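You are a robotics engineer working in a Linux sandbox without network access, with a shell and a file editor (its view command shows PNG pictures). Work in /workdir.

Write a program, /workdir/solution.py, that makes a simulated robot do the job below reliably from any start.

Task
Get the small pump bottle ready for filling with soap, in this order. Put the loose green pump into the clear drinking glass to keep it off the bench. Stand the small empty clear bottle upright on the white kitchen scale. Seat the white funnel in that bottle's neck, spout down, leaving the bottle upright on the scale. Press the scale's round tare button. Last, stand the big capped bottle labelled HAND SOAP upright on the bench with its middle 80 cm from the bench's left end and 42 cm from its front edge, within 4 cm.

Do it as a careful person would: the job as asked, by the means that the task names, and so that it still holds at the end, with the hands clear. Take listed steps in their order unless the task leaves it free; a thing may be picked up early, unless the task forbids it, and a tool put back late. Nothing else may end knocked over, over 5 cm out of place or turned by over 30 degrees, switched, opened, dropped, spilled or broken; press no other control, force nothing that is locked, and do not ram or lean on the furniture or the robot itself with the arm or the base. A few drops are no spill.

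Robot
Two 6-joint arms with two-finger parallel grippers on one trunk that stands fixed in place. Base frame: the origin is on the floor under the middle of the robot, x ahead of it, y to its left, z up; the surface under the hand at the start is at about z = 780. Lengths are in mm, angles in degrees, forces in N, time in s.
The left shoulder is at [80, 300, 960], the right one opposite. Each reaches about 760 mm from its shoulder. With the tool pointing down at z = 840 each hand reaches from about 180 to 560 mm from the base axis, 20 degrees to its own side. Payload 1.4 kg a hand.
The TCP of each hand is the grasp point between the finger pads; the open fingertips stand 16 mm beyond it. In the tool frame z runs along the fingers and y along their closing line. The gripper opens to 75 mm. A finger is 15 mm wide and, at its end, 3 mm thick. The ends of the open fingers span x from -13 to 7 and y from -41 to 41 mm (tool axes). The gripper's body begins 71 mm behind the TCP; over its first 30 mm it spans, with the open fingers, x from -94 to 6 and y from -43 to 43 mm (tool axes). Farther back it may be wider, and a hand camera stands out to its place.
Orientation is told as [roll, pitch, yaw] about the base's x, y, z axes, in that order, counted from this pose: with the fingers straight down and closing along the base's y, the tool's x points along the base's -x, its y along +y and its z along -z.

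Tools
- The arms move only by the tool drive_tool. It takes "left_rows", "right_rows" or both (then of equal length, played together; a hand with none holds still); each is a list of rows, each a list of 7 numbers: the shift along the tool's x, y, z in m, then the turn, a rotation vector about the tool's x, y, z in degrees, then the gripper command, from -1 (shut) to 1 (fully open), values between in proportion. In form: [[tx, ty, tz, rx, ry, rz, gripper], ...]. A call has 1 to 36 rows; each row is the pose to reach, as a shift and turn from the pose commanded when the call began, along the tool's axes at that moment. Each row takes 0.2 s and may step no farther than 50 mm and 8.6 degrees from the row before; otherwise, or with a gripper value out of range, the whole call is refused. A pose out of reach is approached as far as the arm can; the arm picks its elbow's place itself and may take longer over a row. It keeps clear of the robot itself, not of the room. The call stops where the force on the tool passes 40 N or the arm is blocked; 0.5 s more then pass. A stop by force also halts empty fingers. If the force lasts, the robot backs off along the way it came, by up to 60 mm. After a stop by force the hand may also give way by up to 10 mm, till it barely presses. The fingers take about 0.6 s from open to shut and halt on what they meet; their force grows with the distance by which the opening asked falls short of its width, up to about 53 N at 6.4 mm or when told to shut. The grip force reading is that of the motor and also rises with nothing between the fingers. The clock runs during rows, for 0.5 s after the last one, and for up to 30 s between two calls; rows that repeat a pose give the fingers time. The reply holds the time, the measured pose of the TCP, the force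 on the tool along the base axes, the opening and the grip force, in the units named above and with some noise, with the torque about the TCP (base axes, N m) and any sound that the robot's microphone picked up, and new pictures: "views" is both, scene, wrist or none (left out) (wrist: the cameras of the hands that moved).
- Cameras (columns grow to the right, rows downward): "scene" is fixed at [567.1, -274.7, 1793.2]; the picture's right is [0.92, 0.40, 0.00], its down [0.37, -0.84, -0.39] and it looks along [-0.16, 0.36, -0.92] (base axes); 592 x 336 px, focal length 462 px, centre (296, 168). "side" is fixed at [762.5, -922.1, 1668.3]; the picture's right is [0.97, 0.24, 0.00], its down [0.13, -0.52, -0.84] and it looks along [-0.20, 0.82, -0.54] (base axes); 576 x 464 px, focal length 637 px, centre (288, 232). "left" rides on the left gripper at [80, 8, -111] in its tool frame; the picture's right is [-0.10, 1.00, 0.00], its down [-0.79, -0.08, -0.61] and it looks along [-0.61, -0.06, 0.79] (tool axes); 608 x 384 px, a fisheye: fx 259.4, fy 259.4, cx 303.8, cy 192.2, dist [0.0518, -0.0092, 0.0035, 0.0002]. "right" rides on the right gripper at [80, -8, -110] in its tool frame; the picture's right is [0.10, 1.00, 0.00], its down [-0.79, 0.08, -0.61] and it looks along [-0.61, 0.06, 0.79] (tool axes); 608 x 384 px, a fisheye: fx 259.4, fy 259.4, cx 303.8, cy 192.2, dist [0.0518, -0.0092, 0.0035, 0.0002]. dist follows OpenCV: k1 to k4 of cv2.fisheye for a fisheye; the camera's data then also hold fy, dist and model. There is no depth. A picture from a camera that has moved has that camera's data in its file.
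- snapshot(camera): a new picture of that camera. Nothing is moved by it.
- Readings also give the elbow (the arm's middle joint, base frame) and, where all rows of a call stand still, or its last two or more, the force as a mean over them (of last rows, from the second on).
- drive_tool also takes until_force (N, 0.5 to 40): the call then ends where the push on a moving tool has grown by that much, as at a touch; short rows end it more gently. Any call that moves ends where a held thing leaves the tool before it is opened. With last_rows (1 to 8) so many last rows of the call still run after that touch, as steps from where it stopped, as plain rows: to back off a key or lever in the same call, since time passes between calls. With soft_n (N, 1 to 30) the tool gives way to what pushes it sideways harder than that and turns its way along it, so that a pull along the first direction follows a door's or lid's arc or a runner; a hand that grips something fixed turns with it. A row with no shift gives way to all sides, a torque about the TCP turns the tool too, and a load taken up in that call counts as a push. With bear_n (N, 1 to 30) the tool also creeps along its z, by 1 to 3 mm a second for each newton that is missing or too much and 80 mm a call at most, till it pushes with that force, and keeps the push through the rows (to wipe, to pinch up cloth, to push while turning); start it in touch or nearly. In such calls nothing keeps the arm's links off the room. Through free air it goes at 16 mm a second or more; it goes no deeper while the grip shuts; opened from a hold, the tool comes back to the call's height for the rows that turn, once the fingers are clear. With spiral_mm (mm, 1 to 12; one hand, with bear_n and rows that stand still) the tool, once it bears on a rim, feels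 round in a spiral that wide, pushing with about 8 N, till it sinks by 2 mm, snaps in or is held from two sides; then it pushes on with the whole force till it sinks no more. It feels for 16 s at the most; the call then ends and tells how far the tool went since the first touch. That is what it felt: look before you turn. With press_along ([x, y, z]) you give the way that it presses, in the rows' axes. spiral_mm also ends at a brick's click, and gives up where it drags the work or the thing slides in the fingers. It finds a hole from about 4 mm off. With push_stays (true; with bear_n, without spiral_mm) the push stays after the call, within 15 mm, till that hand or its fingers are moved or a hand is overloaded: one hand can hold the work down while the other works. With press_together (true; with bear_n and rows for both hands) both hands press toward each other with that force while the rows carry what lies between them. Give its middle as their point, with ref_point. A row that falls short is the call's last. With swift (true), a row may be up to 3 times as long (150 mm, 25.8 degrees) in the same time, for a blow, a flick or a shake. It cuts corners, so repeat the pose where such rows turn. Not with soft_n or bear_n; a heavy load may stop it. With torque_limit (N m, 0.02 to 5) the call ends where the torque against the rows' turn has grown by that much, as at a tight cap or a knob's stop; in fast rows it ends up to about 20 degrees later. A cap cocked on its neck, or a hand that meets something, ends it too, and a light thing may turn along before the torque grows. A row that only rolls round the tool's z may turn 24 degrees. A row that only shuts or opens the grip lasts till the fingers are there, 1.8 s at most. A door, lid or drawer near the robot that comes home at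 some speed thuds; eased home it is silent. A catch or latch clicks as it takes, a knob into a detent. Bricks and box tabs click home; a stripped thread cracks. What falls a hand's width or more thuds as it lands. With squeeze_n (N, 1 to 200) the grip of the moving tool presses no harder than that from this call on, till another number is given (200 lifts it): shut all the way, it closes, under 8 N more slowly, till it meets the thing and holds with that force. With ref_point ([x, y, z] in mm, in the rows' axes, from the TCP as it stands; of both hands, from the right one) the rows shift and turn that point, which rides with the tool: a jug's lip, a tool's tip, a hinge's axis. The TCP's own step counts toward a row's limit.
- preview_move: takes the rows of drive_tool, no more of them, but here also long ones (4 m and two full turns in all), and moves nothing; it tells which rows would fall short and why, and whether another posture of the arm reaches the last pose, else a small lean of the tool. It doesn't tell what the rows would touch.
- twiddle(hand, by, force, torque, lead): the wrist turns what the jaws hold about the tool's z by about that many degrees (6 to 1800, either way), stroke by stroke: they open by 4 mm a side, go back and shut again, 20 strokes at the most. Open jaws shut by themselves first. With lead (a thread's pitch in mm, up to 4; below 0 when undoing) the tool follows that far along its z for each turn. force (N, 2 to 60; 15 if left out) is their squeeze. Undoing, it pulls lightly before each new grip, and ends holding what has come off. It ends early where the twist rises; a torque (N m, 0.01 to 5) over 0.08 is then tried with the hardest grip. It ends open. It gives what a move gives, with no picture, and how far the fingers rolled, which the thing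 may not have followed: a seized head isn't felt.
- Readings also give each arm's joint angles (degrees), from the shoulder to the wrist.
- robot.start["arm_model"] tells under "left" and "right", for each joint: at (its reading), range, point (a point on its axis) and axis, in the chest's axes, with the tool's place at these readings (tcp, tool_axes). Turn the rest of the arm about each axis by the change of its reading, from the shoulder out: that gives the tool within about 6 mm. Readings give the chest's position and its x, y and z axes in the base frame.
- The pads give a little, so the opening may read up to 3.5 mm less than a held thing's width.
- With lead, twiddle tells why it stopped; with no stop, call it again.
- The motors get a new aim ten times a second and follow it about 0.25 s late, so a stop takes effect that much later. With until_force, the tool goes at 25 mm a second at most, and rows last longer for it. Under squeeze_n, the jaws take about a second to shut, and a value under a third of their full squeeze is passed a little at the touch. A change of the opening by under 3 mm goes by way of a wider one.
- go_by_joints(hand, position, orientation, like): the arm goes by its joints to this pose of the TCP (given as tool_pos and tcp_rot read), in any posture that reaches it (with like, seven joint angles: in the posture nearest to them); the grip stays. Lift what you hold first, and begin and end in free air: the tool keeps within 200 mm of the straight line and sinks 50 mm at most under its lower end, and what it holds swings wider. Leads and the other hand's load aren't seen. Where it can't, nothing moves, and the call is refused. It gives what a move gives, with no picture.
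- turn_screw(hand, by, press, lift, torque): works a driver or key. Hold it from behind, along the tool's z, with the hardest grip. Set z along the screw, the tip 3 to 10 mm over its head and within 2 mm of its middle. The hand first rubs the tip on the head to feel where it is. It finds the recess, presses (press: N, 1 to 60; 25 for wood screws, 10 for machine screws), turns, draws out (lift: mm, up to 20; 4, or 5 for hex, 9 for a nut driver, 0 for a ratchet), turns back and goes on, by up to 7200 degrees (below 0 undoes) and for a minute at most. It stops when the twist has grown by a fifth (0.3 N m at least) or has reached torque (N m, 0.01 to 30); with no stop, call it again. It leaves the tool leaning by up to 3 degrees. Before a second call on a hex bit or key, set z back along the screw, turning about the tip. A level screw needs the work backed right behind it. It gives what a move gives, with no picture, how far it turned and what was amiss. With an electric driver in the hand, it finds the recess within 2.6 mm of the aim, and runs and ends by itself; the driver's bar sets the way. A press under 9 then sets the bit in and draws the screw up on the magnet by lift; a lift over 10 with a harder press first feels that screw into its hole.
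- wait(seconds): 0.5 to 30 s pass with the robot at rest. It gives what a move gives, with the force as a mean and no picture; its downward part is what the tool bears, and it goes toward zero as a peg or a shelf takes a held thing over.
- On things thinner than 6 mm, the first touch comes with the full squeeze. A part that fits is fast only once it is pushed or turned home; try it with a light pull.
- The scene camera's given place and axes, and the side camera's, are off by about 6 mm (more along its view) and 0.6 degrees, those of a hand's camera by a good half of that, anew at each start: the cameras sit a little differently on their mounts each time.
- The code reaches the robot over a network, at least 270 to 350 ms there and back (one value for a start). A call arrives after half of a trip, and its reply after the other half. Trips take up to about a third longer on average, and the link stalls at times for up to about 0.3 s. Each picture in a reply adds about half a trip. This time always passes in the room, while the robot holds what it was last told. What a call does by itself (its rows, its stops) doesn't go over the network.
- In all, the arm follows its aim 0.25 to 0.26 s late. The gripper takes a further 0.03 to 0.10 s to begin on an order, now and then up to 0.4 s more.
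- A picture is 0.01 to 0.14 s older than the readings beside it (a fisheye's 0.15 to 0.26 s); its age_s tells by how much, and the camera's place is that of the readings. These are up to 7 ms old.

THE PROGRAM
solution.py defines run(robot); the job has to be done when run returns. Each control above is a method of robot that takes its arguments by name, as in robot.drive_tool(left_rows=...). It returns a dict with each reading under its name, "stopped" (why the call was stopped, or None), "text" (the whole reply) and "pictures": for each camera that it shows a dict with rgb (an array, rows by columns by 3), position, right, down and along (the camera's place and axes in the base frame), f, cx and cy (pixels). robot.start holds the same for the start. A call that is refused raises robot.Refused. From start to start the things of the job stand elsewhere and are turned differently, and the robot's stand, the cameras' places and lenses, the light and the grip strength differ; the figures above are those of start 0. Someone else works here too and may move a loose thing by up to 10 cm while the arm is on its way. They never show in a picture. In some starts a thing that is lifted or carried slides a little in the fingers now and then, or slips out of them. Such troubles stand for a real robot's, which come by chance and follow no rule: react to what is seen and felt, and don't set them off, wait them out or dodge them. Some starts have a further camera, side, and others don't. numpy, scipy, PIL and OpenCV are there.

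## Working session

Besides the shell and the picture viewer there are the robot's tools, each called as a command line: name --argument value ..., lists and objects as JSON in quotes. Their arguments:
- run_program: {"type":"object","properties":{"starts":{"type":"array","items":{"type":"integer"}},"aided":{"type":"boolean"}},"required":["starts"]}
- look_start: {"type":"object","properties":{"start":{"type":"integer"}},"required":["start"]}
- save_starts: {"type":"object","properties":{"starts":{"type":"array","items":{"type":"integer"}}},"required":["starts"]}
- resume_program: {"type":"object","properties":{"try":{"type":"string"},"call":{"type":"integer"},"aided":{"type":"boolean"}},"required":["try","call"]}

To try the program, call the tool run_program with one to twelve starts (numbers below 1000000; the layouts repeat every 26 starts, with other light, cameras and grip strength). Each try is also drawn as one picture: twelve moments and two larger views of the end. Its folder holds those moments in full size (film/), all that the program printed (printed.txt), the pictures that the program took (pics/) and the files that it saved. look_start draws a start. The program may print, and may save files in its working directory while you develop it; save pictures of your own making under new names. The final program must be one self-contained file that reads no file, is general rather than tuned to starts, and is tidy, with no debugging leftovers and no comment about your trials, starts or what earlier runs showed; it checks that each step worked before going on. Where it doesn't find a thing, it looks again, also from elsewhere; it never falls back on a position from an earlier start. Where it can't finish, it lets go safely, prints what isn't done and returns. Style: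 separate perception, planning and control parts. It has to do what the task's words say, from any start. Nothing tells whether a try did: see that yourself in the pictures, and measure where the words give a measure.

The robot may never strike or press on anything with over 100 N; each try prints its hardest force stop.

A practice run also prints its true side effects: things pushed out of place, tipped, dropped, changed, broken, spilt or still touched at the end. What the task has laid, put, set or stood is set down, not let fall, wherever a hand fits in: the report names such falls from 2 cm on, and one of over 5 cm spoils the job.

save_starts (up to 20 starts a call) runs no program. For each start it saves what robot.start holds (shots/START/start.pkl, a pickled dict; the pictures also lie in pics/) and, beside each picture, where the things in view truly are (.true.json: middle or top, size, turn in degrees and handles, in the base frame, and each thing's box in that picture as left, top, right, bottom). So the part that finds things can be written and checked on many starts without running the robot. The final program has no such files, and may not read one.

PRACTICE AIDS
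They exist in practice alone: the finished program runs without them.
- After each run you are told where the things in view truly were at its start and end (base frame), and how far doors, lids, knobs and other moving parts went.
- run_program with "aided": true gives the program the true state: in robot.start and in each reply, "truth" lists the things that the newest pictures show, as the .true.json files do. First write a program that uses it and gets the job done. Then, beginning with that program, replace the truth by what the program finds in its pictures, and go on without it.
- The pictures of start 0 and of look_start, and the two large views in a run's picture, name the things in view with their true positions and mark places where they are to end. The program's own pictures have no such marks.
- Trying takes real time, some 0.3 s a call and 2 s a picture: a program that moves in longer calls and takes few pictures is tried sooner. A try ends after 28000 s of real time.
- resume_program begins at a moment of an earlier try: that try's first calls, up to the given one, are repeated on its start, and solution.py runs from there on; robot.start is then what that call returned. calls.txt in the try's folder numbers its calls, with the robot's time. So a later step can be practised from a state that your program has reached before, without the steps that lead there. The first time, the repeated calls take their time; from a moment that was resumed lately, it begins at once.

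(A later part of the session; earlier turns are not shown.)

```bash
cd /workdir; wc -l src/* dev/*.py; cat src/a_geometry.py src/b_robot.py
```

```text
   101 src/a_geometry.py
    88 src/b_robot.py
   204 src/c_shapes.py
   440 src/d_perception.py
   114 src/e_finder.py
   232 src/f_planning.py
    65 src/g_control.py
   164 src/h_job.py
     7 dev/build.py
    34 dev/cam0.py
    20 dev/common.py
    34 dev/dbg.py
    11 dev/ed.py
    67 dev/edge0.py
    30 dev/exp1.py
    26 dev/exp2.py
    37 dev/exp3.py
    53 dev/hook.py
    60 dev/lib0.py
    20 dev/show.py
  1422 dev/sol.py
    19 dev/t1.py
    18 dev/t10.py
    21 dev/t11.py
    22 dev/t12.py
    10 dev/t13.py
    20 dev/t14.py
    15 dev/t15.py
    25 dev/t16.py
    21 dev/t17.py
     8 dev/t18.py
    16 dev/t19.py
    22 dev/t2.py
    10 dev/t20.py
    27 dev/t3.py
    38 dev/t4.py
    11 dev/t5.py
    24 dev/t6.py
    21 dev/t7.py
     8 dev/t8.py
    15 dev/t9.py
    16 dev/v1.py
    14 dev/v2.py
    12 dev/x1.py
  3642 total
"""Gets the small pump bottle ready for filling with soap.

The parts, in order: geometry, the robot's build, the things' shapes, perception, planning,
control and the job. Lengths are in mm and angles in degrees; poses are 4 x 4 matrices.
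"""
import itertools
from dataclasses import dataclass, field

import cv2
import numpy as np
from scipy import ndimage
from scipy.spatial.transform import Rotation

# ======================================================================================
# Geometry
# ======================================================================================

X, Y, Z = np.eye(3)
BENCH_HEIGHT = 780.0


def turn(vector):
    """The pose that turns by a rotation vector."""
    pose = np.eye(4)
    pose[:3, :3] = cv2.Rodrigues(np.radians(vector))[0]
    return pose


def shift(vector):
    pose = np.eye(4)
    pose[:3, 3] = vector
    return pose


def nudge(six):
    """The pose of a shift (first three numbers) and a rotation vector (last three)."""
    pose = turn(six[3:])
    pose[:3, 3] = six[:3]
    return pose


def as_six(pose):
    """The inverse of nudge."""
    return np.r_[pose[:3, 3], Rotation.from_matrix(pose[:3, :3]).as_rotvec(degrees=True)]


def inverse(pose):
    result = np.eye(4)
    result[:3, :3] = pose[:3, :3].T
    result[:3, 3] = -pose[:3, 3] @ pose[:3, :3]
    return result


def place(pose, points):
    return np.asarray(points) @ pose[:3, :3].T + pose[:3, 3]


def length(vectors):
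    return np.linalg.norm(vectors, axis=-1)


def unit(vectors):
    return vectors / (length(vectors)[..., None] + 1e-12)


def wrapped(angle, period=360.0):
    return (angle + period / 2) % period - period / 2


def bearing(vector):
    return np.degrees(np.arctan2(vector[1], vector[0]))


def lean(pose):
    """The angle between a pose's z axis and the vertical."""
    return np.degrees(np.arccos(np.clip(pose[2, 2], -1, 1)))


def pointing(heading, tilt):
    """The tool's turn with its fingers tilted from straight down toward a heading."""
    return turn(heading * Z) @ turn((180 - tilt) * Y)


def circle(count):
    angles = np.linspace(0, 2 * np.pi, count, endpoint=False)
    return np.c_[np.cos(angles), np.sin(angles), np.zeros(count)]


def spaced(first, last, step):
    """Evenly spaced values or points from first to last, no more than step apart."""
    span = np.linalg.norm(np.subtract(last, first))
    return np.linspace(first, last, int(np.ceil(span / step)) + 1)


def lattice(xs, ys, zs):
    return np.stack(np.meshgrid(xs, ys, zs, indexing="ij"), axis=-1).reshape(-1, 3)


def box_surface(low, high, step):
    points = lattice(*(spaced(a, b, step) for a, b in zip(low, high)))
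    return points[((points == low) | (points == high)).any(axis=1)]
# ======================================================================================
# The robot's build
# ======================================================================================

HANDS = ("left", "right")
FULL_OPENING = 75.0
FINGER_TIP = 16.0


class Chain:
    """One arm's kinematics. The angles are swing, shoulder, elbow, wrist pitch, yaw and roll."""

    AXES = np.array([Z, Y, Y, Y, X, Z])
    SHOULDER, UPPER_ARM, FOREARM, WRIST = 20.0, 264.0, 252.2, 74.0
    TOOL = np.array([44.0, 0.0, 166.5])
    LOW = np.array([-140.0, -80.0, 0.0, -74.0, -88.0, -118.0])
    HIGH = np.array([140.0, 118.0, 161.0, 101.7, 88.0, 118.0])

    def __init__(self, start, hand):
        x, y, _ = start["arm_model"][hand]["point"][0]
        self.base = np.add(start["chest position"], (x, y, 0.0))
        self.steps = [self.base, self.SHOULDER * X, self.UPPER_ARM * Z, self.FOREARM * Z,
                      self.WRIST * Z, 0 * Z]

    def links(self, angles):
        """The poses of the six links and, last, of the tool."""
        poses = [np.eye(4)]
        for step, axis, angle in zip(self.steps, self.AXES, angles):
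            joint = turn(angle * axis)
            joint[:3, 3] = step
            poses.append(poses[-1] @ joint)
        return poses[1:] + [poses[-1] @ shift(self.TOOL)]

    def tool(self, angles):
        return self.links(angles)[-1]

    def solve(self, pose):
        """The elbow-up angles for a tool pose; beyond reach the elbow comes out straight."""
        wrist = place(pose, -self.TOOL) - self.base
        swing = bearing(wrist)
        axes = turn(-swing * Z) @ pose
        pitch = np.arctan2(axes[0, 2], axes[2, 2]) % (2 * np.pi)
        yaw = -np.arcsin(np.clip(axes[1, 2], -1, 1))
        roll = np.arctan2(axes[1, 0], axes[1, 1])
        out = length(wrist[:2]) - self.SHOULDER - self.WRIST * np.sin(pitch)
        up = wrist[2] - self.WRIST * np.cos(pitch)
        upper, fore = self.UPPER_ARM, self.FOREARM
        elbow = np.arccos(np.clip((out**2 + up**2 - upper**2 - fore**2) / (2 * upper * fore), -1, 1))
        shoulder = np.arctan2(out, up) - np.arctan2(fore * np.sin(elbow), upper + fore * np.cos(elbow))
        return np.r_[swing, np.degrees([shoulder, elbow, pitch - shoulder - elbow, yaw, roll])]

    def slack(self, angles):
        """How far the tightest joint is from its end."""
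        return np.minimum(angles - self.LOW, self.HIGH - angles).min()


def finger_surface():
    """Points on the +y finger of a shut gripper."""
    heights, backs, widths = np.array([(-71, -94, 24), (-55, -94, 24), (-48, -76, 23), (-38, -50, 19),
                                       (-15, -33, 9.5), (4, -19, 5.5), (16, -9, 3)]).T
    return np.vstack([lattice(spaced(np.interp(z, heights, backs), 7, 12),
                              (0, np.interp(z, heights, widths)), [z])
                      for z in np.union1d(heights, np.arange(-32, 16, 7))])


FINGER = finger_surface()
TOOL_LINK = 6
LINK_PIECES = [
    (1, box_surface((-35, -40, -35), (35, 40, 299), 30)),
    (2, box_surface((-85, -45, -30), (32, 45, 80), 30)),
    (2, box_surface((-70, -34, 80), (0, 34, 190), 25)),
    (2, box_surface((-45, -36, 190), (32, 36, 284), 25)),
    (3, box_surface((-92, -36, -25), (32, 36, 106), 22)),
    (TOOL_LINK, np.vstack([31 * circle(12) + (-44, 0, z) for z in range(-160, -99, 20)])),
    (TOOL_LINK, box_surface((-94, -45, -101), (6, 45, -72), 15)),
]
CAMERA_PLACE = np.array([80.0, 0.0, -111.0])
CAMERA_PIECES = [
    (TOOL_LINK, box_surface((-15, -12, -135), (70, 12, -115), 20)),
    (TOOL_LINK, box_surface((70, -27, -141), (108, 27, -103), 19)),
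]


def hand_pieces(hand, opening):
    """The fingers and the rack that shows between them, as point sets in the tool's frame."""
    finger = FINGER + opening / 2 * Y
    rack = box_surface((-5, -45, -72), (6, 32 - opening / 2, -63), 20)
    return [finger, finger * (1, -1, 1), rack * (1, 1 if hand == "right" else -1, 1)]
```

```bash
cd /workdir; cat src/c_shapes.py
```

```text
# ======================================================================================
# The things' shapes, and the outlines by which they show in a picture
# ======================================================================================

DARKER, LIGHTER, DARK_LINE, LIGHT_LINE, ANY_EDGE, GREY_EDGE, GREEN_EDGE = range(7)


@dataclass
class Outline:
    """Points on a thing, the ways along and out of its outline there, and how each one looks."""
    points: np.ndarray
    along: np.ndarray
    outward: np.ndarray
    cues: np.ndarray

    @staticmethod
    def level(points, outward, cue):
        outward = np.broadcast_to(outward, np.shape(points))
        return Outline(np.asarray(points), np.cross(Z, outward), outward, np.full(len(points), cue))

    @staticmethod
    def ring(radius, centre, cue):
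        return Outline.level(radius * circle(96) + centre, circle(96), cue)

    @staticmethod
    def line(first, last, outward, cue, step=2.0):
        points = spaced(first, last, step)[1:-1]
        along, outward = (np.tile(way, (len(points), 1)) for way in (unit(points[1] - points[0]), outward))
        return Outline(points, along, outward, np.full(len(points), cue))

    @staticmethod
    def rectangle(half, corner, centre, cue, step):
        inner = np.r_[np.subtract(half, corner), 0]
        parts = [Outline.line(centre + way * (inner + corner) - np.cross(Z, way) * inner,
                              centre + way * (inner + corner) + np.cross(Z, way) * inner, way, cue, step)
                 for way in (X, Y, -X, -Y)]
        if corner:
            ways = place(turn(7.5 * Z), circle(24))
            parts.append(Outline.level(centre + np.sign(ways) * inner + corner * ways, ways, cue))
        return Outline.joined(parts)

    @staticmethod
    def joined(parts):
        return Outline(*(np.concatenate(column) for column in zip(*(vars(part).values() for part in parts))))

    def only(self, which):
        return Outline(*(column[which] for column in vars(self).values()))


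class Lathe:
    """A round solid from (height, radius) rows; a third column is the radius along y of an oval."""

    def __init__(self, profile, cue=None, opaque=False, pose=np.eye(4), outlined_below=np.inf):
        profile = np.array(profile, float)
        self.heights, self.radii = profile[:, 0], profile[:, 1:].max(axis=1)
        self.cue, self.opaque, self.pose, self.outlined_below = cue, opaque, pose, outlined_below
        corners = np.vstack([self.heights[0] * Z, profile[:, [1, -1, 0]], self.heights[-1] * Z])
        rings = np.vstack([spaced(a, b, 2.5)[:-1] for a, b in itertools.pairwise(corners)] + [corners[-1]])
        mesh = place(pose, rings[:, None] * (circle(60) + Z))
        following = np.roll(mesh, -1, axis=1)
        self.normals = unit(np.cross(following[1:] - mesh[:-1], mesh[1:] - following[:-1]))
        self.ring_edges = (mesh[1:-1] + following[1:-1]) / 2
        self.side_edges = (following[:-1] + following[1:]) / 2
        self.surface = mesh[::3, ::4].reshape(-1, 3)

    def outline(self, eye):
        """The mesh edges between a face turned toward the eye and one turned away from it."""
        parts = []
        for points, first, second in ((self.ring_edges, self.normals[:-1], self.normals[1:]),
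                                      (self.side_edges, self.normals, np.roll(self.normals, -1, axis=1))):
            sight = eye - points
            a, b = (first * sight).sum(axis=-1), (second * sight).sum(axis=-1)
            edge = (a * b < 0) & (points[..., 2] < self.outlined_below)
            outward = unit(first[edge] * abs(b[edge, None]) + second[edge] * abs(a[edge, None]))
            parts.append(Outline(points[edge], unit(np.cross(outward, sight[edge])), outward,
                                 np.full(edge.sum(), self.cue)))
        return Outline.joined(parts)

    def distance(self, points):
        """How far points are from the solid; below zero inside it."""
        points = place(inverse(self.pose), points)
        height = points[..., 2]
        out = length(points[..., :2]) - np.interp(height, self.heights, self.radii)
        over = np.maximum(self.heights[0] - height, height - self.heights[-1])
        return np.where((out > 0) & (over > 0), np.hypot(out, over), np.maximum(out, over))


class Block:
    """A box-shaped solid."""
    cue, opaque = None, False

    def __init__(self, low, high):
        self.low, self.high = np.array(low, float), np.array(high, float)
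        self.surface = lattice(*zip(low, high))

    def distance(self, points):
        out = np.maximum(self.low - points, points - self.high)
        return length(np.maximum(out, 0)) + np.minimum(out.max(axis=-1), 0)


@dataclass
class Shape:
    solids: list
    marks: list = field(default_factory=list)

    def outline(self, eye):
        return Outline.joined(self.marks + [solid.outline(eye) for solid in self.solids if solid.cue is not None])

    def distance(self, points):
        return np.min([solid.distance(points) for solid in self.solids], axis=0)

    def surface(self):
        return np.vstack([solid.surface for solid in self.solids])

    def hides(self, points, eye):
        """Which of the points lie behind an opaque part, seen from the eye."""
        hidden = np.zeros(len(points), bool)
        ways = unit(eye - points)
        for solid in self.solids:
            if solid.opaque:
                centre = solid.surface.mean(axis=0)
                reach = length(solid.surface - centre).max()
                steps = ((centre - points) * ways).sum(axis=1)[:, None] + np.linspace(-reach, reach, 25)
                samples = points[:, None] + ways[:, None] * np.maximum(steps, 0)[..., None]
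                hidden |= (solid.distance(samples) < -1.5).any(axis=1)
        return hidden


SCALE_TOP = 18.0
PAN = np.array([18.0, 0.0, SCALE_TOP])
DISPLAY = np.array([-86.0, 0.0, SCALE_TOP])
BUTTON = np.array([-86.0, -55.0, 21.0])
GLASS_FLOOR, GLASS_TOP = 15.0, 92.0
BOTTLE_TOP, FUNNEL_TOP, SOAP_TOP = 128.0, 72.0, 177.0
PUMP_TIP = -118.5

SHAPES = {
    "front": Shape([], [Outline.line(500 * Y, -500 * Y, -X, ANY_EDGE, 15)]),
    "end": Shape([], [Outline.line(0 * X, 400 * X, Y, ANY_EDGE, 10)]),
    "scale": Shape([Block((-110, -85, 0), (110, 85, SCALE_TOP))],
                   [Outline.rectangle((110, 85), 20, SCALE_TOP * Z, DARKER, 6),
                    Outline.rectangle((12, 30), 0, DISPLAY, LIGHTER, 4),
                    Outline.ring(9, BUTTON - Z, LIGHTER)]),
    "glass": Shape([Lathe([(0, 36), (GLASS_TOP, 39.5)])], [Outline.ring(38.5, 91 * Z, DARK_LINE)]),
    "bottle": Shape([Lathe([(0, 21, 16), (4, 24.5, 19.5), (92, 24.3, 19.2), (100, 20.5, 17), (108, 14, 13.5),
                            (114, 12, 12), (BOTTLE_TOP, 11.6, 11.6)], GREY_EDGE)]),
    "funnel": Shape([Lathe([(0, 5.3), (30, 6.4), (60, 30.5), (FUNNEL_TOP, 32.4)], GREY_EDGE, opaque=True,
                           outlined_below=62)],
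                    [Outline.ring(31.6, FUNNEL_TOP * Z, LIGHT_LINE)]),
    "soap": Shape([Lathe([(161, 16.3), (SOAP_TOP, 16.3)], ANY_EDGE, opaque=True),
                   Lathe([(0, 29), (5, 33), (122, 33), (135, 26.5), (152, 15), (161, 15)], GREY_EDGE, opaque=True)]),
    "pump": Shape([Lathe([(-8, 13.8), (4.5, 14), (6.5, 11.5)], GREEN_EDGE, opaque=True),
                   Lathe([(24, 5.8), (31, 6.8), (34, 9), (36.5, 9), (38.5, 6)], GREEN_EDGE, opaque=True),
                   Lathe([(4, 4), (29.5, 3.2)], GREEN_EDGE, opaque=True, pose=shift(37.5 * Z) @ turn(101 * Y)),
                   Lathe([(PUMP_TIP, 2), (-36, 2), (-25, 5), (24, 5)])]),
}


def gripper_shape(hand):
    """The open gripper's edges that a hand's own camera sees against the room."""
    marks = [Outline.line(*np.array(ends) * (1, 1 if hand == "right" else -1, 1), Z, LIGHTER)
             for ends in ([(6, -22, -63), (6, -7, -63)], [(6, 0, -73), (6, 17, -73)])]
    for side in (1, -1):
        inner = (np.array([(-9, 0.65, 16), (-19, 0.6, 4), (-45, -0.1, -42)]) + FULL_OPENING / 2 * Y) * (1, side, 1)
        outer = (np.array([(6, 3.9, 8), (6, 8.4, -13.5), (6, 22.9, -48)]) + FULL_OPENING / 2 * Y) * (1, side, 1)
        marks += [Outline.line(a, b, -side * Y, LIGHTER) for a, b in itertools.pairwise(inner)]
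        marks += [Outline.line(a, b, side * Y, LIGHTER) for a, b in itertools.pairwise(outer)]
    return Shape([], marks)


def disc(radius, *heights):
    return np.vstack([circle(count) * radius * share + height * Z
                      for height in heights for count, share in ((3, 0.45), (8, 1))])


@dataclass
class Look:
    """How a thing rests on the bench, how its turn matters, and the tints on and around it."""
    patches: list
    rest: np.ndarray = field(default_factory=lambda: np.eye(4))
    turns: tuple = (0,)
    grid: float = 4.0


AROUND_SCALE = Outline.rectangle((122, 97), 0, SCALE_TOP * Z, DARKER, 40).points
LOOKS = {
    "front": Look([("wood", lattice((15, 35), spaced(-400, 400, 40), [0])),
                   ("not wood", lattice((-15, -35), spaced(-400, 400, 40), [0]))], turns=range(-70, 71)),
    "end": Look([("wood", lattice(spaced(20, 200, 30), (-15, -40, -80), [0])),
                 ("not wood", lattice(spaced(20, 200, 30), (15, 40, 80, 160), [0]))]),
    "scale": Look([("white", disc(72, SCALE_TOP)), ("white", lattice((-92, 92), (-72, 72), [SCALE_TOP])),
                   ("not white", AROUND_SCALE)], turns=range(0, 360, 4), grid=6),
    "soap": Look([("white", disc(9, SOAP_TOP)), ("greenish", disc(25, 105))]),
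    "pump": Look([("green", [(0, 0, 0)]), ("green", lattice((-8, 8), [0], (-4, 2))),
                  ("green", [(0, 0, 30), (10, 0, 35), (20, 0, 33)]),
                  ("not green", [(0, 0, -17), (-22, 0, 0), (-18, 0, 25), (0, 0, 48), (22, 0, 0), (18, 0, 18)])],
                 rest=shift(14 * Z) @ turn(87 * X) @ turn(196 * Z), turns=range(0, 360, 10)),
    "funnel": Look([("grey", disc(22, FUNNEL_TOP)), ("busy", 31 * circle(12) + FUNNEL_TOP * Z),
                    ("not white", 38 * circle(12) + FUNNEL_TOP * Z)]),
    "glass": Look([("busy", 38 * circle(12) + GLASS_TOP * Z), ("not grey", disc(24, GLASS_TOP))]),
    "bottle": Look([("busy", disc(12, 20, 60, 100)), ("grey", disc(12, 20, 60, 100)),
                    ("not white", disc(12, 20, 60, 100)), ("not busy", 48 * circle(16) + 55 * Z)],
                   turns=range(0, 180, 45)),
}
```

```bash
cd /workdir; cat src/d_perception.py
```

```text
# ======================================================================================
# Perception
# ======================================================================================


def soft(response, half=0.04):
    """A response squeezed into 0 to 1."""
    response = np.maximum(response, 0)
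    return response / (response + half)


class Picture:
    """One picture with its lens, and how strongly it shows each kind of edge."""

    def __init__(self, camera, data):
        self.camera = camera
        self.rgb = np.asarray(data["rgb"], np.float32)
        self.stated = shift(data["position"])
        self.stated[:3, :3] = Rotation.from_matrix(np.c_[data["right"], data["down"], data["along"]]).as_matrix()
        self.focal, self.centre = data["f"], np.array([data["cx"], data["cy"]]) - 0.5
        self.bend = np.r_[data["dist"][::-1], 1] if data.get("model") == "fisheye" else None
        red, green, blue = cv2.split(self.rgb)
        self.grey = (red + green + blue) / 3
        self.warmth = (red - (green + blue) / 2) / (self.grey + 12)
        self.greenness = (green - np.maximum(red, blue)) / (self.grey + 25)
        local = cv2.GaussianBlur(self.grey, (0, 0), 3)
        level = cv2.blur(cv2.dilate(local, np.ones((9, 9))), (5, 5))[..., None] * 0.9 + 12
        first, second = ((0, 1), (1, 0)), ((0, 2), (1, 1), (2, 0))
        self.grey_slope = self.derivatives(self.grey, 0.8, first) / level
        self.grey_curve = self.derivatives(self.grey - local, 1.0, second) / level
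        self.warm_slope = self.derivatives(self.warmth, 1.1, first)
        self.green_slope = self.derivatives(self.greenness, 0.9, first)
        rows, columns = np.indices(self.grey.shape)
        self.open = np.zeros(self.grey.shape, np.uint8)
        self.open[3:-3, 3:-3] = 1
        if self.bend is not None:
            self.open[np.hypot(columns - self.centre[0], rows - self.centre[1]) > 0.485 * columns.shape[1]] = 0

    @staticmethod
    def derivatives(image, blur, orders):
        return np.dstack([ndimage.gaussian_filter(image, blur, order) for order in orders])

    def project(self, points):
        """The pixels of points given in the camera's frame."""
        if self.bend is None:
            return self.centre + self.focal * points[..., :2] / np.maximum(points[..., 2:], 1)
        across = length(points[..., :2]) + 1e-9
        angle = np.minimum(np.arctan2(across, points[..., 2]), 1.8)
        return self.centre + points[..., :2] * (self.focal * angle * np.polyval(self.bend, angle**2) / across)[..., None]

    @staticmethod
    def sample(image, pixels, how=cv2.INTER_CUBIC):
        count = pixels.size // 2
        grid = np.zeros((count // 256 + 1, 256, 2), np.float32)
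        grid.reshape(-1, 2)[:count] = pixels.reshape(-1, 2)
        values = cv2.remap(image, grid, None, how).reshape((-1,) + image.shape[2:])
        return values[:count].reshape(pixels.shape[:-1] + image.shape[2:])

    def shows(self, pixels):
        return self.sample(self.open, pixels, cv2.INTER_NEAREST) > 0

    def cover(self, points, margin):
        """Rules out what lies behind a convex piece, given in the camera's frame."""
        points = points[points[:, 2] > 0]
        if len(points) > 2:
            hull = cv2.convexHull(self.project(points).round().astype(np.int32))
            cv2.fillConvexPoly(self.open, hull, 0)
            if margin:
                cv2.polylines(self.open, [hull], True, 0, 2 * margin)

    def response(self, cue, pixels, normals):
        """How much the picture looks like that cue at the pixels, going out along the normals."""
        def slope(image):
            return (self.sample(image, pixels) * normals).sum(axis=-1)

        if cue in (DARK_LINE, LIGHT_LINE):
            across, down = normals[..., 0], normals[..., 1]
            weights = np.stack([across**2, 2 * across * down, down**2], axis=-1)
            return (self.sample(self.grey_curve, pixels) * weights).sum(axis=-1) * (2 if cue == DARK_LINE else -2)
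        if cue == GREEN_EDGE:
            return -slope(self.green_slope)
        if cue == ANY_EDGE:
            return np.hypot(slope(self.grey_slope), 1.5 * slope(self.warm_slope))
        if cue == GREY_EDGE:
            return 0.6 * np.minimum(abs(slope(self.grey_slope)), 0.5) + 2.5 * slope(self.warm_slope)
        return slope(self.grey_slope) * (1 if cue == LIGHTER else -1)

    def responses(self, cues, pixels, normals):
        """Like response, with one cue for each row of pixels."""
        result = np.zeros(pixels.shape[:-1], np.float32)
        for cue in np.unique(cues):
            result[cues == cue] = self.response(cue, pixels[cues == cue], normals[cues == cue])
        return result

    def trace(self, outline, pose):
        """The pixels and outward normals of an outline at a pose in the camera's frame."""
        pixels, along, outward = (self.project(place(pose, outline.points + 0.3 * way))
                                  for way in (0, outline.along, outline.outward))
        normals = unit((along - pixels)[:, ::-1] * (1, -1))
        return pixels, normals * np.sign(((outward - pixels) * normals).sum(axis=1))[:, None]


class Belief:
    """A joint normal estimate of named groups of small corrections."""

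    def __init__(self):
        self.mean, self.covariance, self.slots = np.zeros(0), np.zeros((0, 0)), {}

    def __getitem__(self, name):
        return self.mean[self.slots[name]]

    def fade(self, name, keep, added):
        """Keeps that share of a group and adds doubt: a covariance, or standard deviations."""
        added = np.diag(np.square(added)) if np.ndim(added) == 1 else added
        if name not in self.slots:
            self.slots[name] = slice(len(self.mean), len(self.mean) + len(added))
            self.mean, self.covariance = np.pad(self.mean, (0, len(added))), np.pad(self.covariance, (0, len(added)))
        slot = self.slots[name]
        scale = np.ones(len(self.mean))
        scale[slot] = keep
        self.mean = self.mean * scale
        self.covariance = self.covariance * np.outer(scale, scale)
        self.covariance[slot, slot] += added

    def root(self):
        values, vectors = np.linalg.eigh(self.covariance)
        return vectors * np.sqrt(np.maximum(values, 0))

    def sensitivity(self, pose_of, names):
        """How a pose moves with each correction: one 3 x 4 matrix each, to apply to world points."""
        result = np.zeros((len(self.mean), 3, 4))
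        back = inverse(pose_of())
        for name in names:
            for index in range(self.slots[name].start, self.slots[name].stop):
                self.mean[index] += 1e-3
                result[index] = (pose_of() @ back - np.eye(4))[:3] * 1e3
                self.mean[index] -= 1e-3
        return result


@dataclass
class Thing:
    """A thing with its first guessed pose, in the world or in the tool's frame of a hand."""
    shape: Shape
    anchor: np.ndarray
    hand: str = None


class Clutter:
    """How high unknown things on the bench may reach, on a grid."""

    STEP, CORNER, CELLS = 15.0, np.array([-300.0, -1050.0]), (100, 140)

    def __init__(self):
        self.heights = np.zeros(self.CELLS)

    def spots(self):
        return lattice(*(self.CORNER[axis] + self.STEP * np.arange(self.CELLS[axis]) for axis in (0, 1)), [BENCH_HEIGHT])

    def gap(self, points):
        cells = np.clip(np.rint((points[:, :2] - self.CORNER) / self.STEP).astype(int), 0, np.subtract(self.CELLS, 1))
        return (points[:, 2] - self.heights[tuple(cells.T)]).min()


class World:
    """Where the things, the hands and the cameras truly are.

    The arms' readings and the cameras' stated places are off by millimetres and degrees, so
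    their errors are estimated along with the things' poses.
    """

    PLAY = np.array([0.17, 0.15, 0.15, 0.17, 0.17, 0.17])

    def __init__(self, start):
        self.chains = {hand: Chain(start, hand) for hand in HANDS}
        self.belief, self.things, self.angles, self.opening, self.force = Belief(), {}, {}, {}, {}
        self.clutter = Clutter()
        for camera in ("scene", "side"):
            self.belief.fade(camera, 0, [5, 5, 10, 0.5, 0.5, 0.5])
        for hand in HANDS:
            self.belief.fade(hand, 0, [2, 2, 4.5, 0.35, 0.35, 0.35])
            self.belief.fade((hand, "base"), 0, [14, 6, 5, 0.5, 0.8, 0])
            self.belief.fade((hand, "tool"), 0, [2, 2, 2])
            self.belief.fade((hand, "zero"), 0, [1.5, 2, 2, 2.5, 2.5, 2.5])
            self.belief.fade((hand, "flex"), 0, [0, 0.3, 0.5, 0.5, 0, 0])
            self.belief.fade((hand, "play"), 0, self.PLAY)
        self.read(start)

    def read(self, reply):
        """Takes in the readings of a reply."""
        for hand in HANDS:
            pose = shift(reply[hand + "_tool_pos"])
            pose[:3, :3] = Rotation.from_euler("xyz", reply[hand + "_tcp_rot"], degrees=True).as_matrix()
            angles = self.chains[hand].solve(pose @ pointing(0, 0))
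            moved = abs(angles - self.angles.get(hand, angles))
            keep = np.exp(-length(moved) / 80 - 0.3 * np.clip(moved - 0.15, 0, 1))
            self.belief.fade((hand, "play"), keep, self.PLAY * np.sqrt(1 - keep**2))
            self.angles[hand], self.opening[hand] = angles, reply[hand + "_width"]
            self.force[hand] = np.array(reply[hand + "_wrist_force"])

    def joint_errors(self, hand, angles):
        levers = np.sin(np.radians(np.cumsum(angles[1:4]))) * (2.0, 1.0, 0.5)
        loads = np.r_[0, np.cumsum(levers[::-1])[::-1], 0, 0]
        return self.belief[hand, "zero"] + self.belief[hand, "play"] + self.belief[hand, "flex"] * loads

    def base_error(self, hand):
        base = self.chains[hand].base
        return shift(base) @ nudge(self.belief[hand, "base"]) @ shift(-base)

    def links(self, hand, angles=None):
        """The true poses of an arm's links when its joints read so, or as they read now."""
        angles = self.angles[hand] if angles is None else angles
        links = self.base_error(hand) @ np.array(self.chains[hand].links(angles + self.joint_errors(hand, angles)))
        links[TOOL_LINK] = links[TOOL_LINK] @ shift(self.belief[hand, "tool"])
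        return links

    def tool(self, hand, angles=None):
        return self.links(hand, angles)[TOOL_LINK]

    def angles_for(self, hand, pose):
        """What the joints read when the tool truly has that pose."""
        angles = self.chains[hand].solve(inverse(self.base_error(hand)) @ pose @ shift(-self.belief[hand, "tool"]))
        return angles - self.joint_errors(hand, angles - self.joint_errors(hand, angles))

    def camera(self, picture):
        pose = picture.stated @ nudge(self.belief[picture.camera])
        if picture.camera in HANDS:
            hand = picture.camera
            return self.tool(hand) @ inverse(self.chains[hand].tool(self.angles[hand])) @ pose
        return pose

    def pose(self, name):
        thing = self.things[name]
        pose = thing.anchor @ nudge(self.belief[name])
        return self.tool(thing.hand) @ pose if thing.hand else pose

    def position(self, name, point=(0, 0, 0)):
        return place(self.pose(name), point)

    def grip(self, name):
        """A held thing's pose in the tool's frame."""
        return self.things[name].anchor @ nudge(self.belief[name])

    def held(self, hand):
        return next((name for name, thing in self.things.items() if thing.hand == hand), None)

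    def put(self, name, pose, doubt, hand=None, shape=None):
        """Starts a thing afresh at a pose, free or in a hand."""
        self.things[name] = Thing(shape or SHAPES[name], inverse(self.tool(hand)) @ pose if hand else pose, hand)
        self.doubt(name, doubt, keep=0)

    def doubt(self, name, deviations, keep=1):
        """Adds doubt about a thing's shift and turn, in the world's axes or those of its hand."""
        axes = np.kron(np.eye(2), self.things[name].anchor[:3, :3])
        self.belief.fade(name, keep, axes.T @ np.diag(np.square(deviations)) @ axes)

    @staticmethod
    def arm_groups(hand):
        return [(hand, part) for part in ("base", "zero", "flex", "play", "tool")] if hand in HANDS else []

    def pieces(self, hand, angles=None, opening=None):
        """The convex pieces of an arm with its hand and camera, as point sets in the world."""
        links = self.links(hand, angles)
        fingers = hand_pieces(hand, self.opening[hand] if opening is None else opening)
        return [place(links[link], points)
                for link, points in CAMERA_PIECES + LINK_PIECES + [(TOOL_LINK, piece) for piece in fingers]]

    def mask_robot(self, picture):
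        back = inverse(self.camera(picture))
        for hand in HANDS:
            own = hand == picture.camera
            for piece in self.pieces(hand)[len(CAMERA_PIECES) if own else 0:]:
                picture.cover(place(back, piece), 3)


class Sighting:
    """One thing's outline as it should show in a picture, and the edges found across it."""

    STEP = 0.5

    def __init__(self, pixels, normals, cues, gains, noise, picture, now):
        self.pixels, self.normals, self.gains, self.noise, self.now = pixels, normals, gains, noise, now.copy()
        self.reach = float(np.clip(np.ceil(3.5 * length(gains).max()), 6, 50))
        self.offsets = np.arange(-self.reach, self.reach + 0.1, self.STEP)
        across = pixels[:, None] + normals[:, None] * self.offsets[:, None]
        self.profiles = picture.responses(cues, across, normals[:, None]) * picture.shows(across)
        self.rows = np.arange(len(pixels))
        self.share = min(1.0, 16 / len(pixels))
        self.match(now)

    def columns(self, offsets):
        return np.clip(np.rint((offsets + self.reach) / self.STEP).astype(int), 1, len(self.offsets) - 2)

    def expected(self, state):
        return self.gains @ (state - self.now)

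    def match(self, state):
        """Finds, for each point, the edge next to where the state puts it."""
        near = np.exp(-(self.offsets - self.expected(state)[:, None]) ** 2 / 8)
        column = self.columns(self.offsets[np.argmax(soft(self.profiles, 0.1) * near, axis=1)])
        for _ in range(3):
            before, peak, after = (self.profiles[self.rows, column + step] for step in (-1, 0, 1))
            top = np.clip((after - before) / np.maximum(4 * peak - 2 * before - 2 * after, 1e-6), -1, 1)
            self.found = self.offsets[column] + self.STEP * top
            column = self.columns(self.found)
        self.strength = soft(np.maximum(peak, 0) ** 2, 0.03**2)

    def agreement(self, state):
        """For each point, from 0 to 1, how well a clear edge lies where the state puts it."""
        return self.strength / (1 + ((self.found - self.expected(state)) / (2.5 * self.noise)) ** 2) ** 2

    def merit(self, blur):
        """The profiles' worth for a search that is still that many pixels coarse."""
        wide = ndimage.maximum_filter1d(soft(self.profiles, 0.06), 2 * int(blur / self.STEP / 2) + 1, axis=1)
        return ndimage.gaussian_filter1d(wide, blur / self.STEP / 2, axis=1)


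class Tracker:
    """Corrects the world so that the things' outlines fall on the edges in a picture.

    A state is a correction of the belief, in units of the belief's own doubt.
    """

    SEEN = 0.4

    def __init__(self, world):
        self.world = world
        self.random = np.random.default_rng(0)
        self.mounted = set()

    def prepare(self, camera, data):
        """A picture with the robot masked; a hand's camera is first aligned on its own fingers."""
        world, picture = self.world, Picture(camera, data)
        if camera in HANDS and camera not in self.mounted and world.opening[camera] > FULL_OPENING - 0.5:
            world.put("fingers", world.tool(camera), [0.2] * 6, camera, gripper_shape(camera))
            if self.observe(picture, ["fingers"]).get("fingers", 0) > 0.7:
                self.mounted.add(camera)
            del world.things["fingers"]
        world.mask_robot(picture)
        return picture

    def observe(self, picture, names=None, near=False):
        """Takes a picture in; tells, from 0 to 1, how well each thing in view was seen."""
        belief = self.world.belief
        mean, root = belief.mean.copy(), belief.root()
        state, spread = np.zeros(len(mean)), np.eye(len(mean))
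        support = {}
        for stage in ("fine", "fine") if near else ("all", "all", "each", "fine"):
            belief.mean = mean + root @ state
            sightings = self.sightings(picture, names or list(self.world.things), root, state)
            if not sightings:
                belief.mean = mean
                return {}
            if stage == "all":
                state = self.search(list(sightings.values()), state, spread)
                spread = 0.3 * spread
                continue
            if stage == "each":
                support = self.search_each(sightings, state)
            seen = [sighting for name, sighting in sightings.items() if near or support.get(name, 0) > self.SEEN]
            state, spread = self.fit(seen, state)
        belief.mean, belief.covariance = mean + root @ state, root @ spread @ root.T
        return {name: float(sighting.agreement(state).mean()) for name, sighting in sightings.items()}

    def sightings(self, picture, names, root, state):
        world = self.world
        camera = world.camera(picture)
        back, eye = inverse(camera), camera[:3, 3]
        camera_motion = world.belief.sensitivity(lambda: world.camera(picture),
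                                                 [picture.camera] + world.arm_groups(picture.camera))
        poses = {name: world.pose(name) for name in world.things}
        result = {}
        for name in names:
            thing, pose = world.things[name], poses[name]
            outline = thing.shape.outline(place(inverse(pose), eye))
            pixels, normals = picture.trace(outline, back @ pose)
            keep = np.unique(np.c_[pixels // 3, outline.cues], axis=0, return_index=True)[1]
            keep = keep[picture.shows(pixels[keep])]
            for other, other_pose in poses.items():
                into = inverse(other_pose)
                keep = keep[~world.things[other].shape.hides(place(into @ pose, outline.points[keep]), place(into, eye))]
            if len(keep) < 10:
                continue
            points, pixels, normals = place(pose, outline.points[keep]), pixels[keep], normals[keep]
            slopes = np.stack([((picture.project(place(back, points + 0.1 * axis)) - pixels) * normals).sum(axis=1) * 10
                               for axis in (X, Y, Z)], axis=1)
            motion = world.belief.sensitivity(lambda: world.pose(name), [name] + world.arm_groups(thing.hand))
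            levers = slopes[:, :, None] * np.c_[points, np.ones(len(points))][:, None]
            gains = levers.reshape(-1, 12) @ (motion - camera_motion).reshape(-1, 12).T @ root
            noise = np.hypot(0.45, 0.45 * length(slopes))
            result[name] = Sighting(pixels, normals, outline.cues[keep], gains, noise, picture, state)
        return result

    def search(self, sightings, centre, spread):
        """The state near centre that lays most of the outlines on edges, by narrowing random trials."""
        root = np.linalg.cholesky(spread + 1e-9 * np.eye(len(spread)))
        gains = np.vstack([sighting.gains for sighting in sightings]) @ root
        _, sizes, ways = np.linalg.svd(gains, full_matrices=False)
        ways = ways[:8] @ root.T
        extent = length(sizes) / np.sqrt(len(gains))
        middle, scatter = np.zeros(len(ways)), 2 * np.eye(len(ways))
        for blur in np.geomspace(np.clip(extent, 1.5, 12), 1.2, 8 if extent > 3 else 3):
            trials = self.random.multivariate_normal(middle, scatter, 1500 if extent > 3 else 300)
            scores = -0.3 * (trials**2).sum(axis=1)
            for sighting in sightings:
                offsets = sighting.expected(centre) + trials @ (sighting.gains @ ways.T).T
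                scores += sighting.merit(blur)[sighting.rows, sighting.columns(offsets)].sum(axis=1)
            best = trials[np.argsort(-scores)[:len(trials) // 15]]
            middle, scatter = best.mean(axis=0), 1.4 * np.cov(best.T)
        return centre + middle @ ways

    def search_each(self, sightings, state):
        """Seeks each thing within the doubt that the others leave; tells how well it is seen."""
        support = {name: sighting.agreement(state).mean() for name, sighting in sightings.items()}
        for name in sorted(sightings, key=support.get, reverse=True):
            sighting = sightings[name]
            others = [sightings[other] for other in sightings if other != name and support[other] > self.SEEN]
            fits = []
            for guess in (state, self.search([sighting], *self.fit(others, state))):
                sighting.match(guess)
                fitted = self.fit(others + [sighting], guess)[0]
                sighting.match(fitted)
                fits.append((sighting.agreement(fitted).mean(), fitted))
            support[name], fitted = max(fits, key=lambda fit: fit[0])
            sighting.match(fitted)
            if support[name] > self.SEEN:
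                state[:] = fitted
        return support

    @staticmethod
    def fit(sightings, state):
        """The robust least-squares state for the matched edges, and its covariance."""
        for _ in range(6):
            normal, pull = np.eye(len(state)), np.zeros(len(state))
            for sighting in sightings:
                weighted = sighting.gains.T * (sighting.share * sighting.agreement(state) / sighting.noise**2)
                normal += weighted @ sighting.gains
                pull += weighted @ (sighting.found + sighting.gains @ sighting.now)
            state = np.linalg.solve(normal, pull)
        return state, np.linalg.inv(normal)
```

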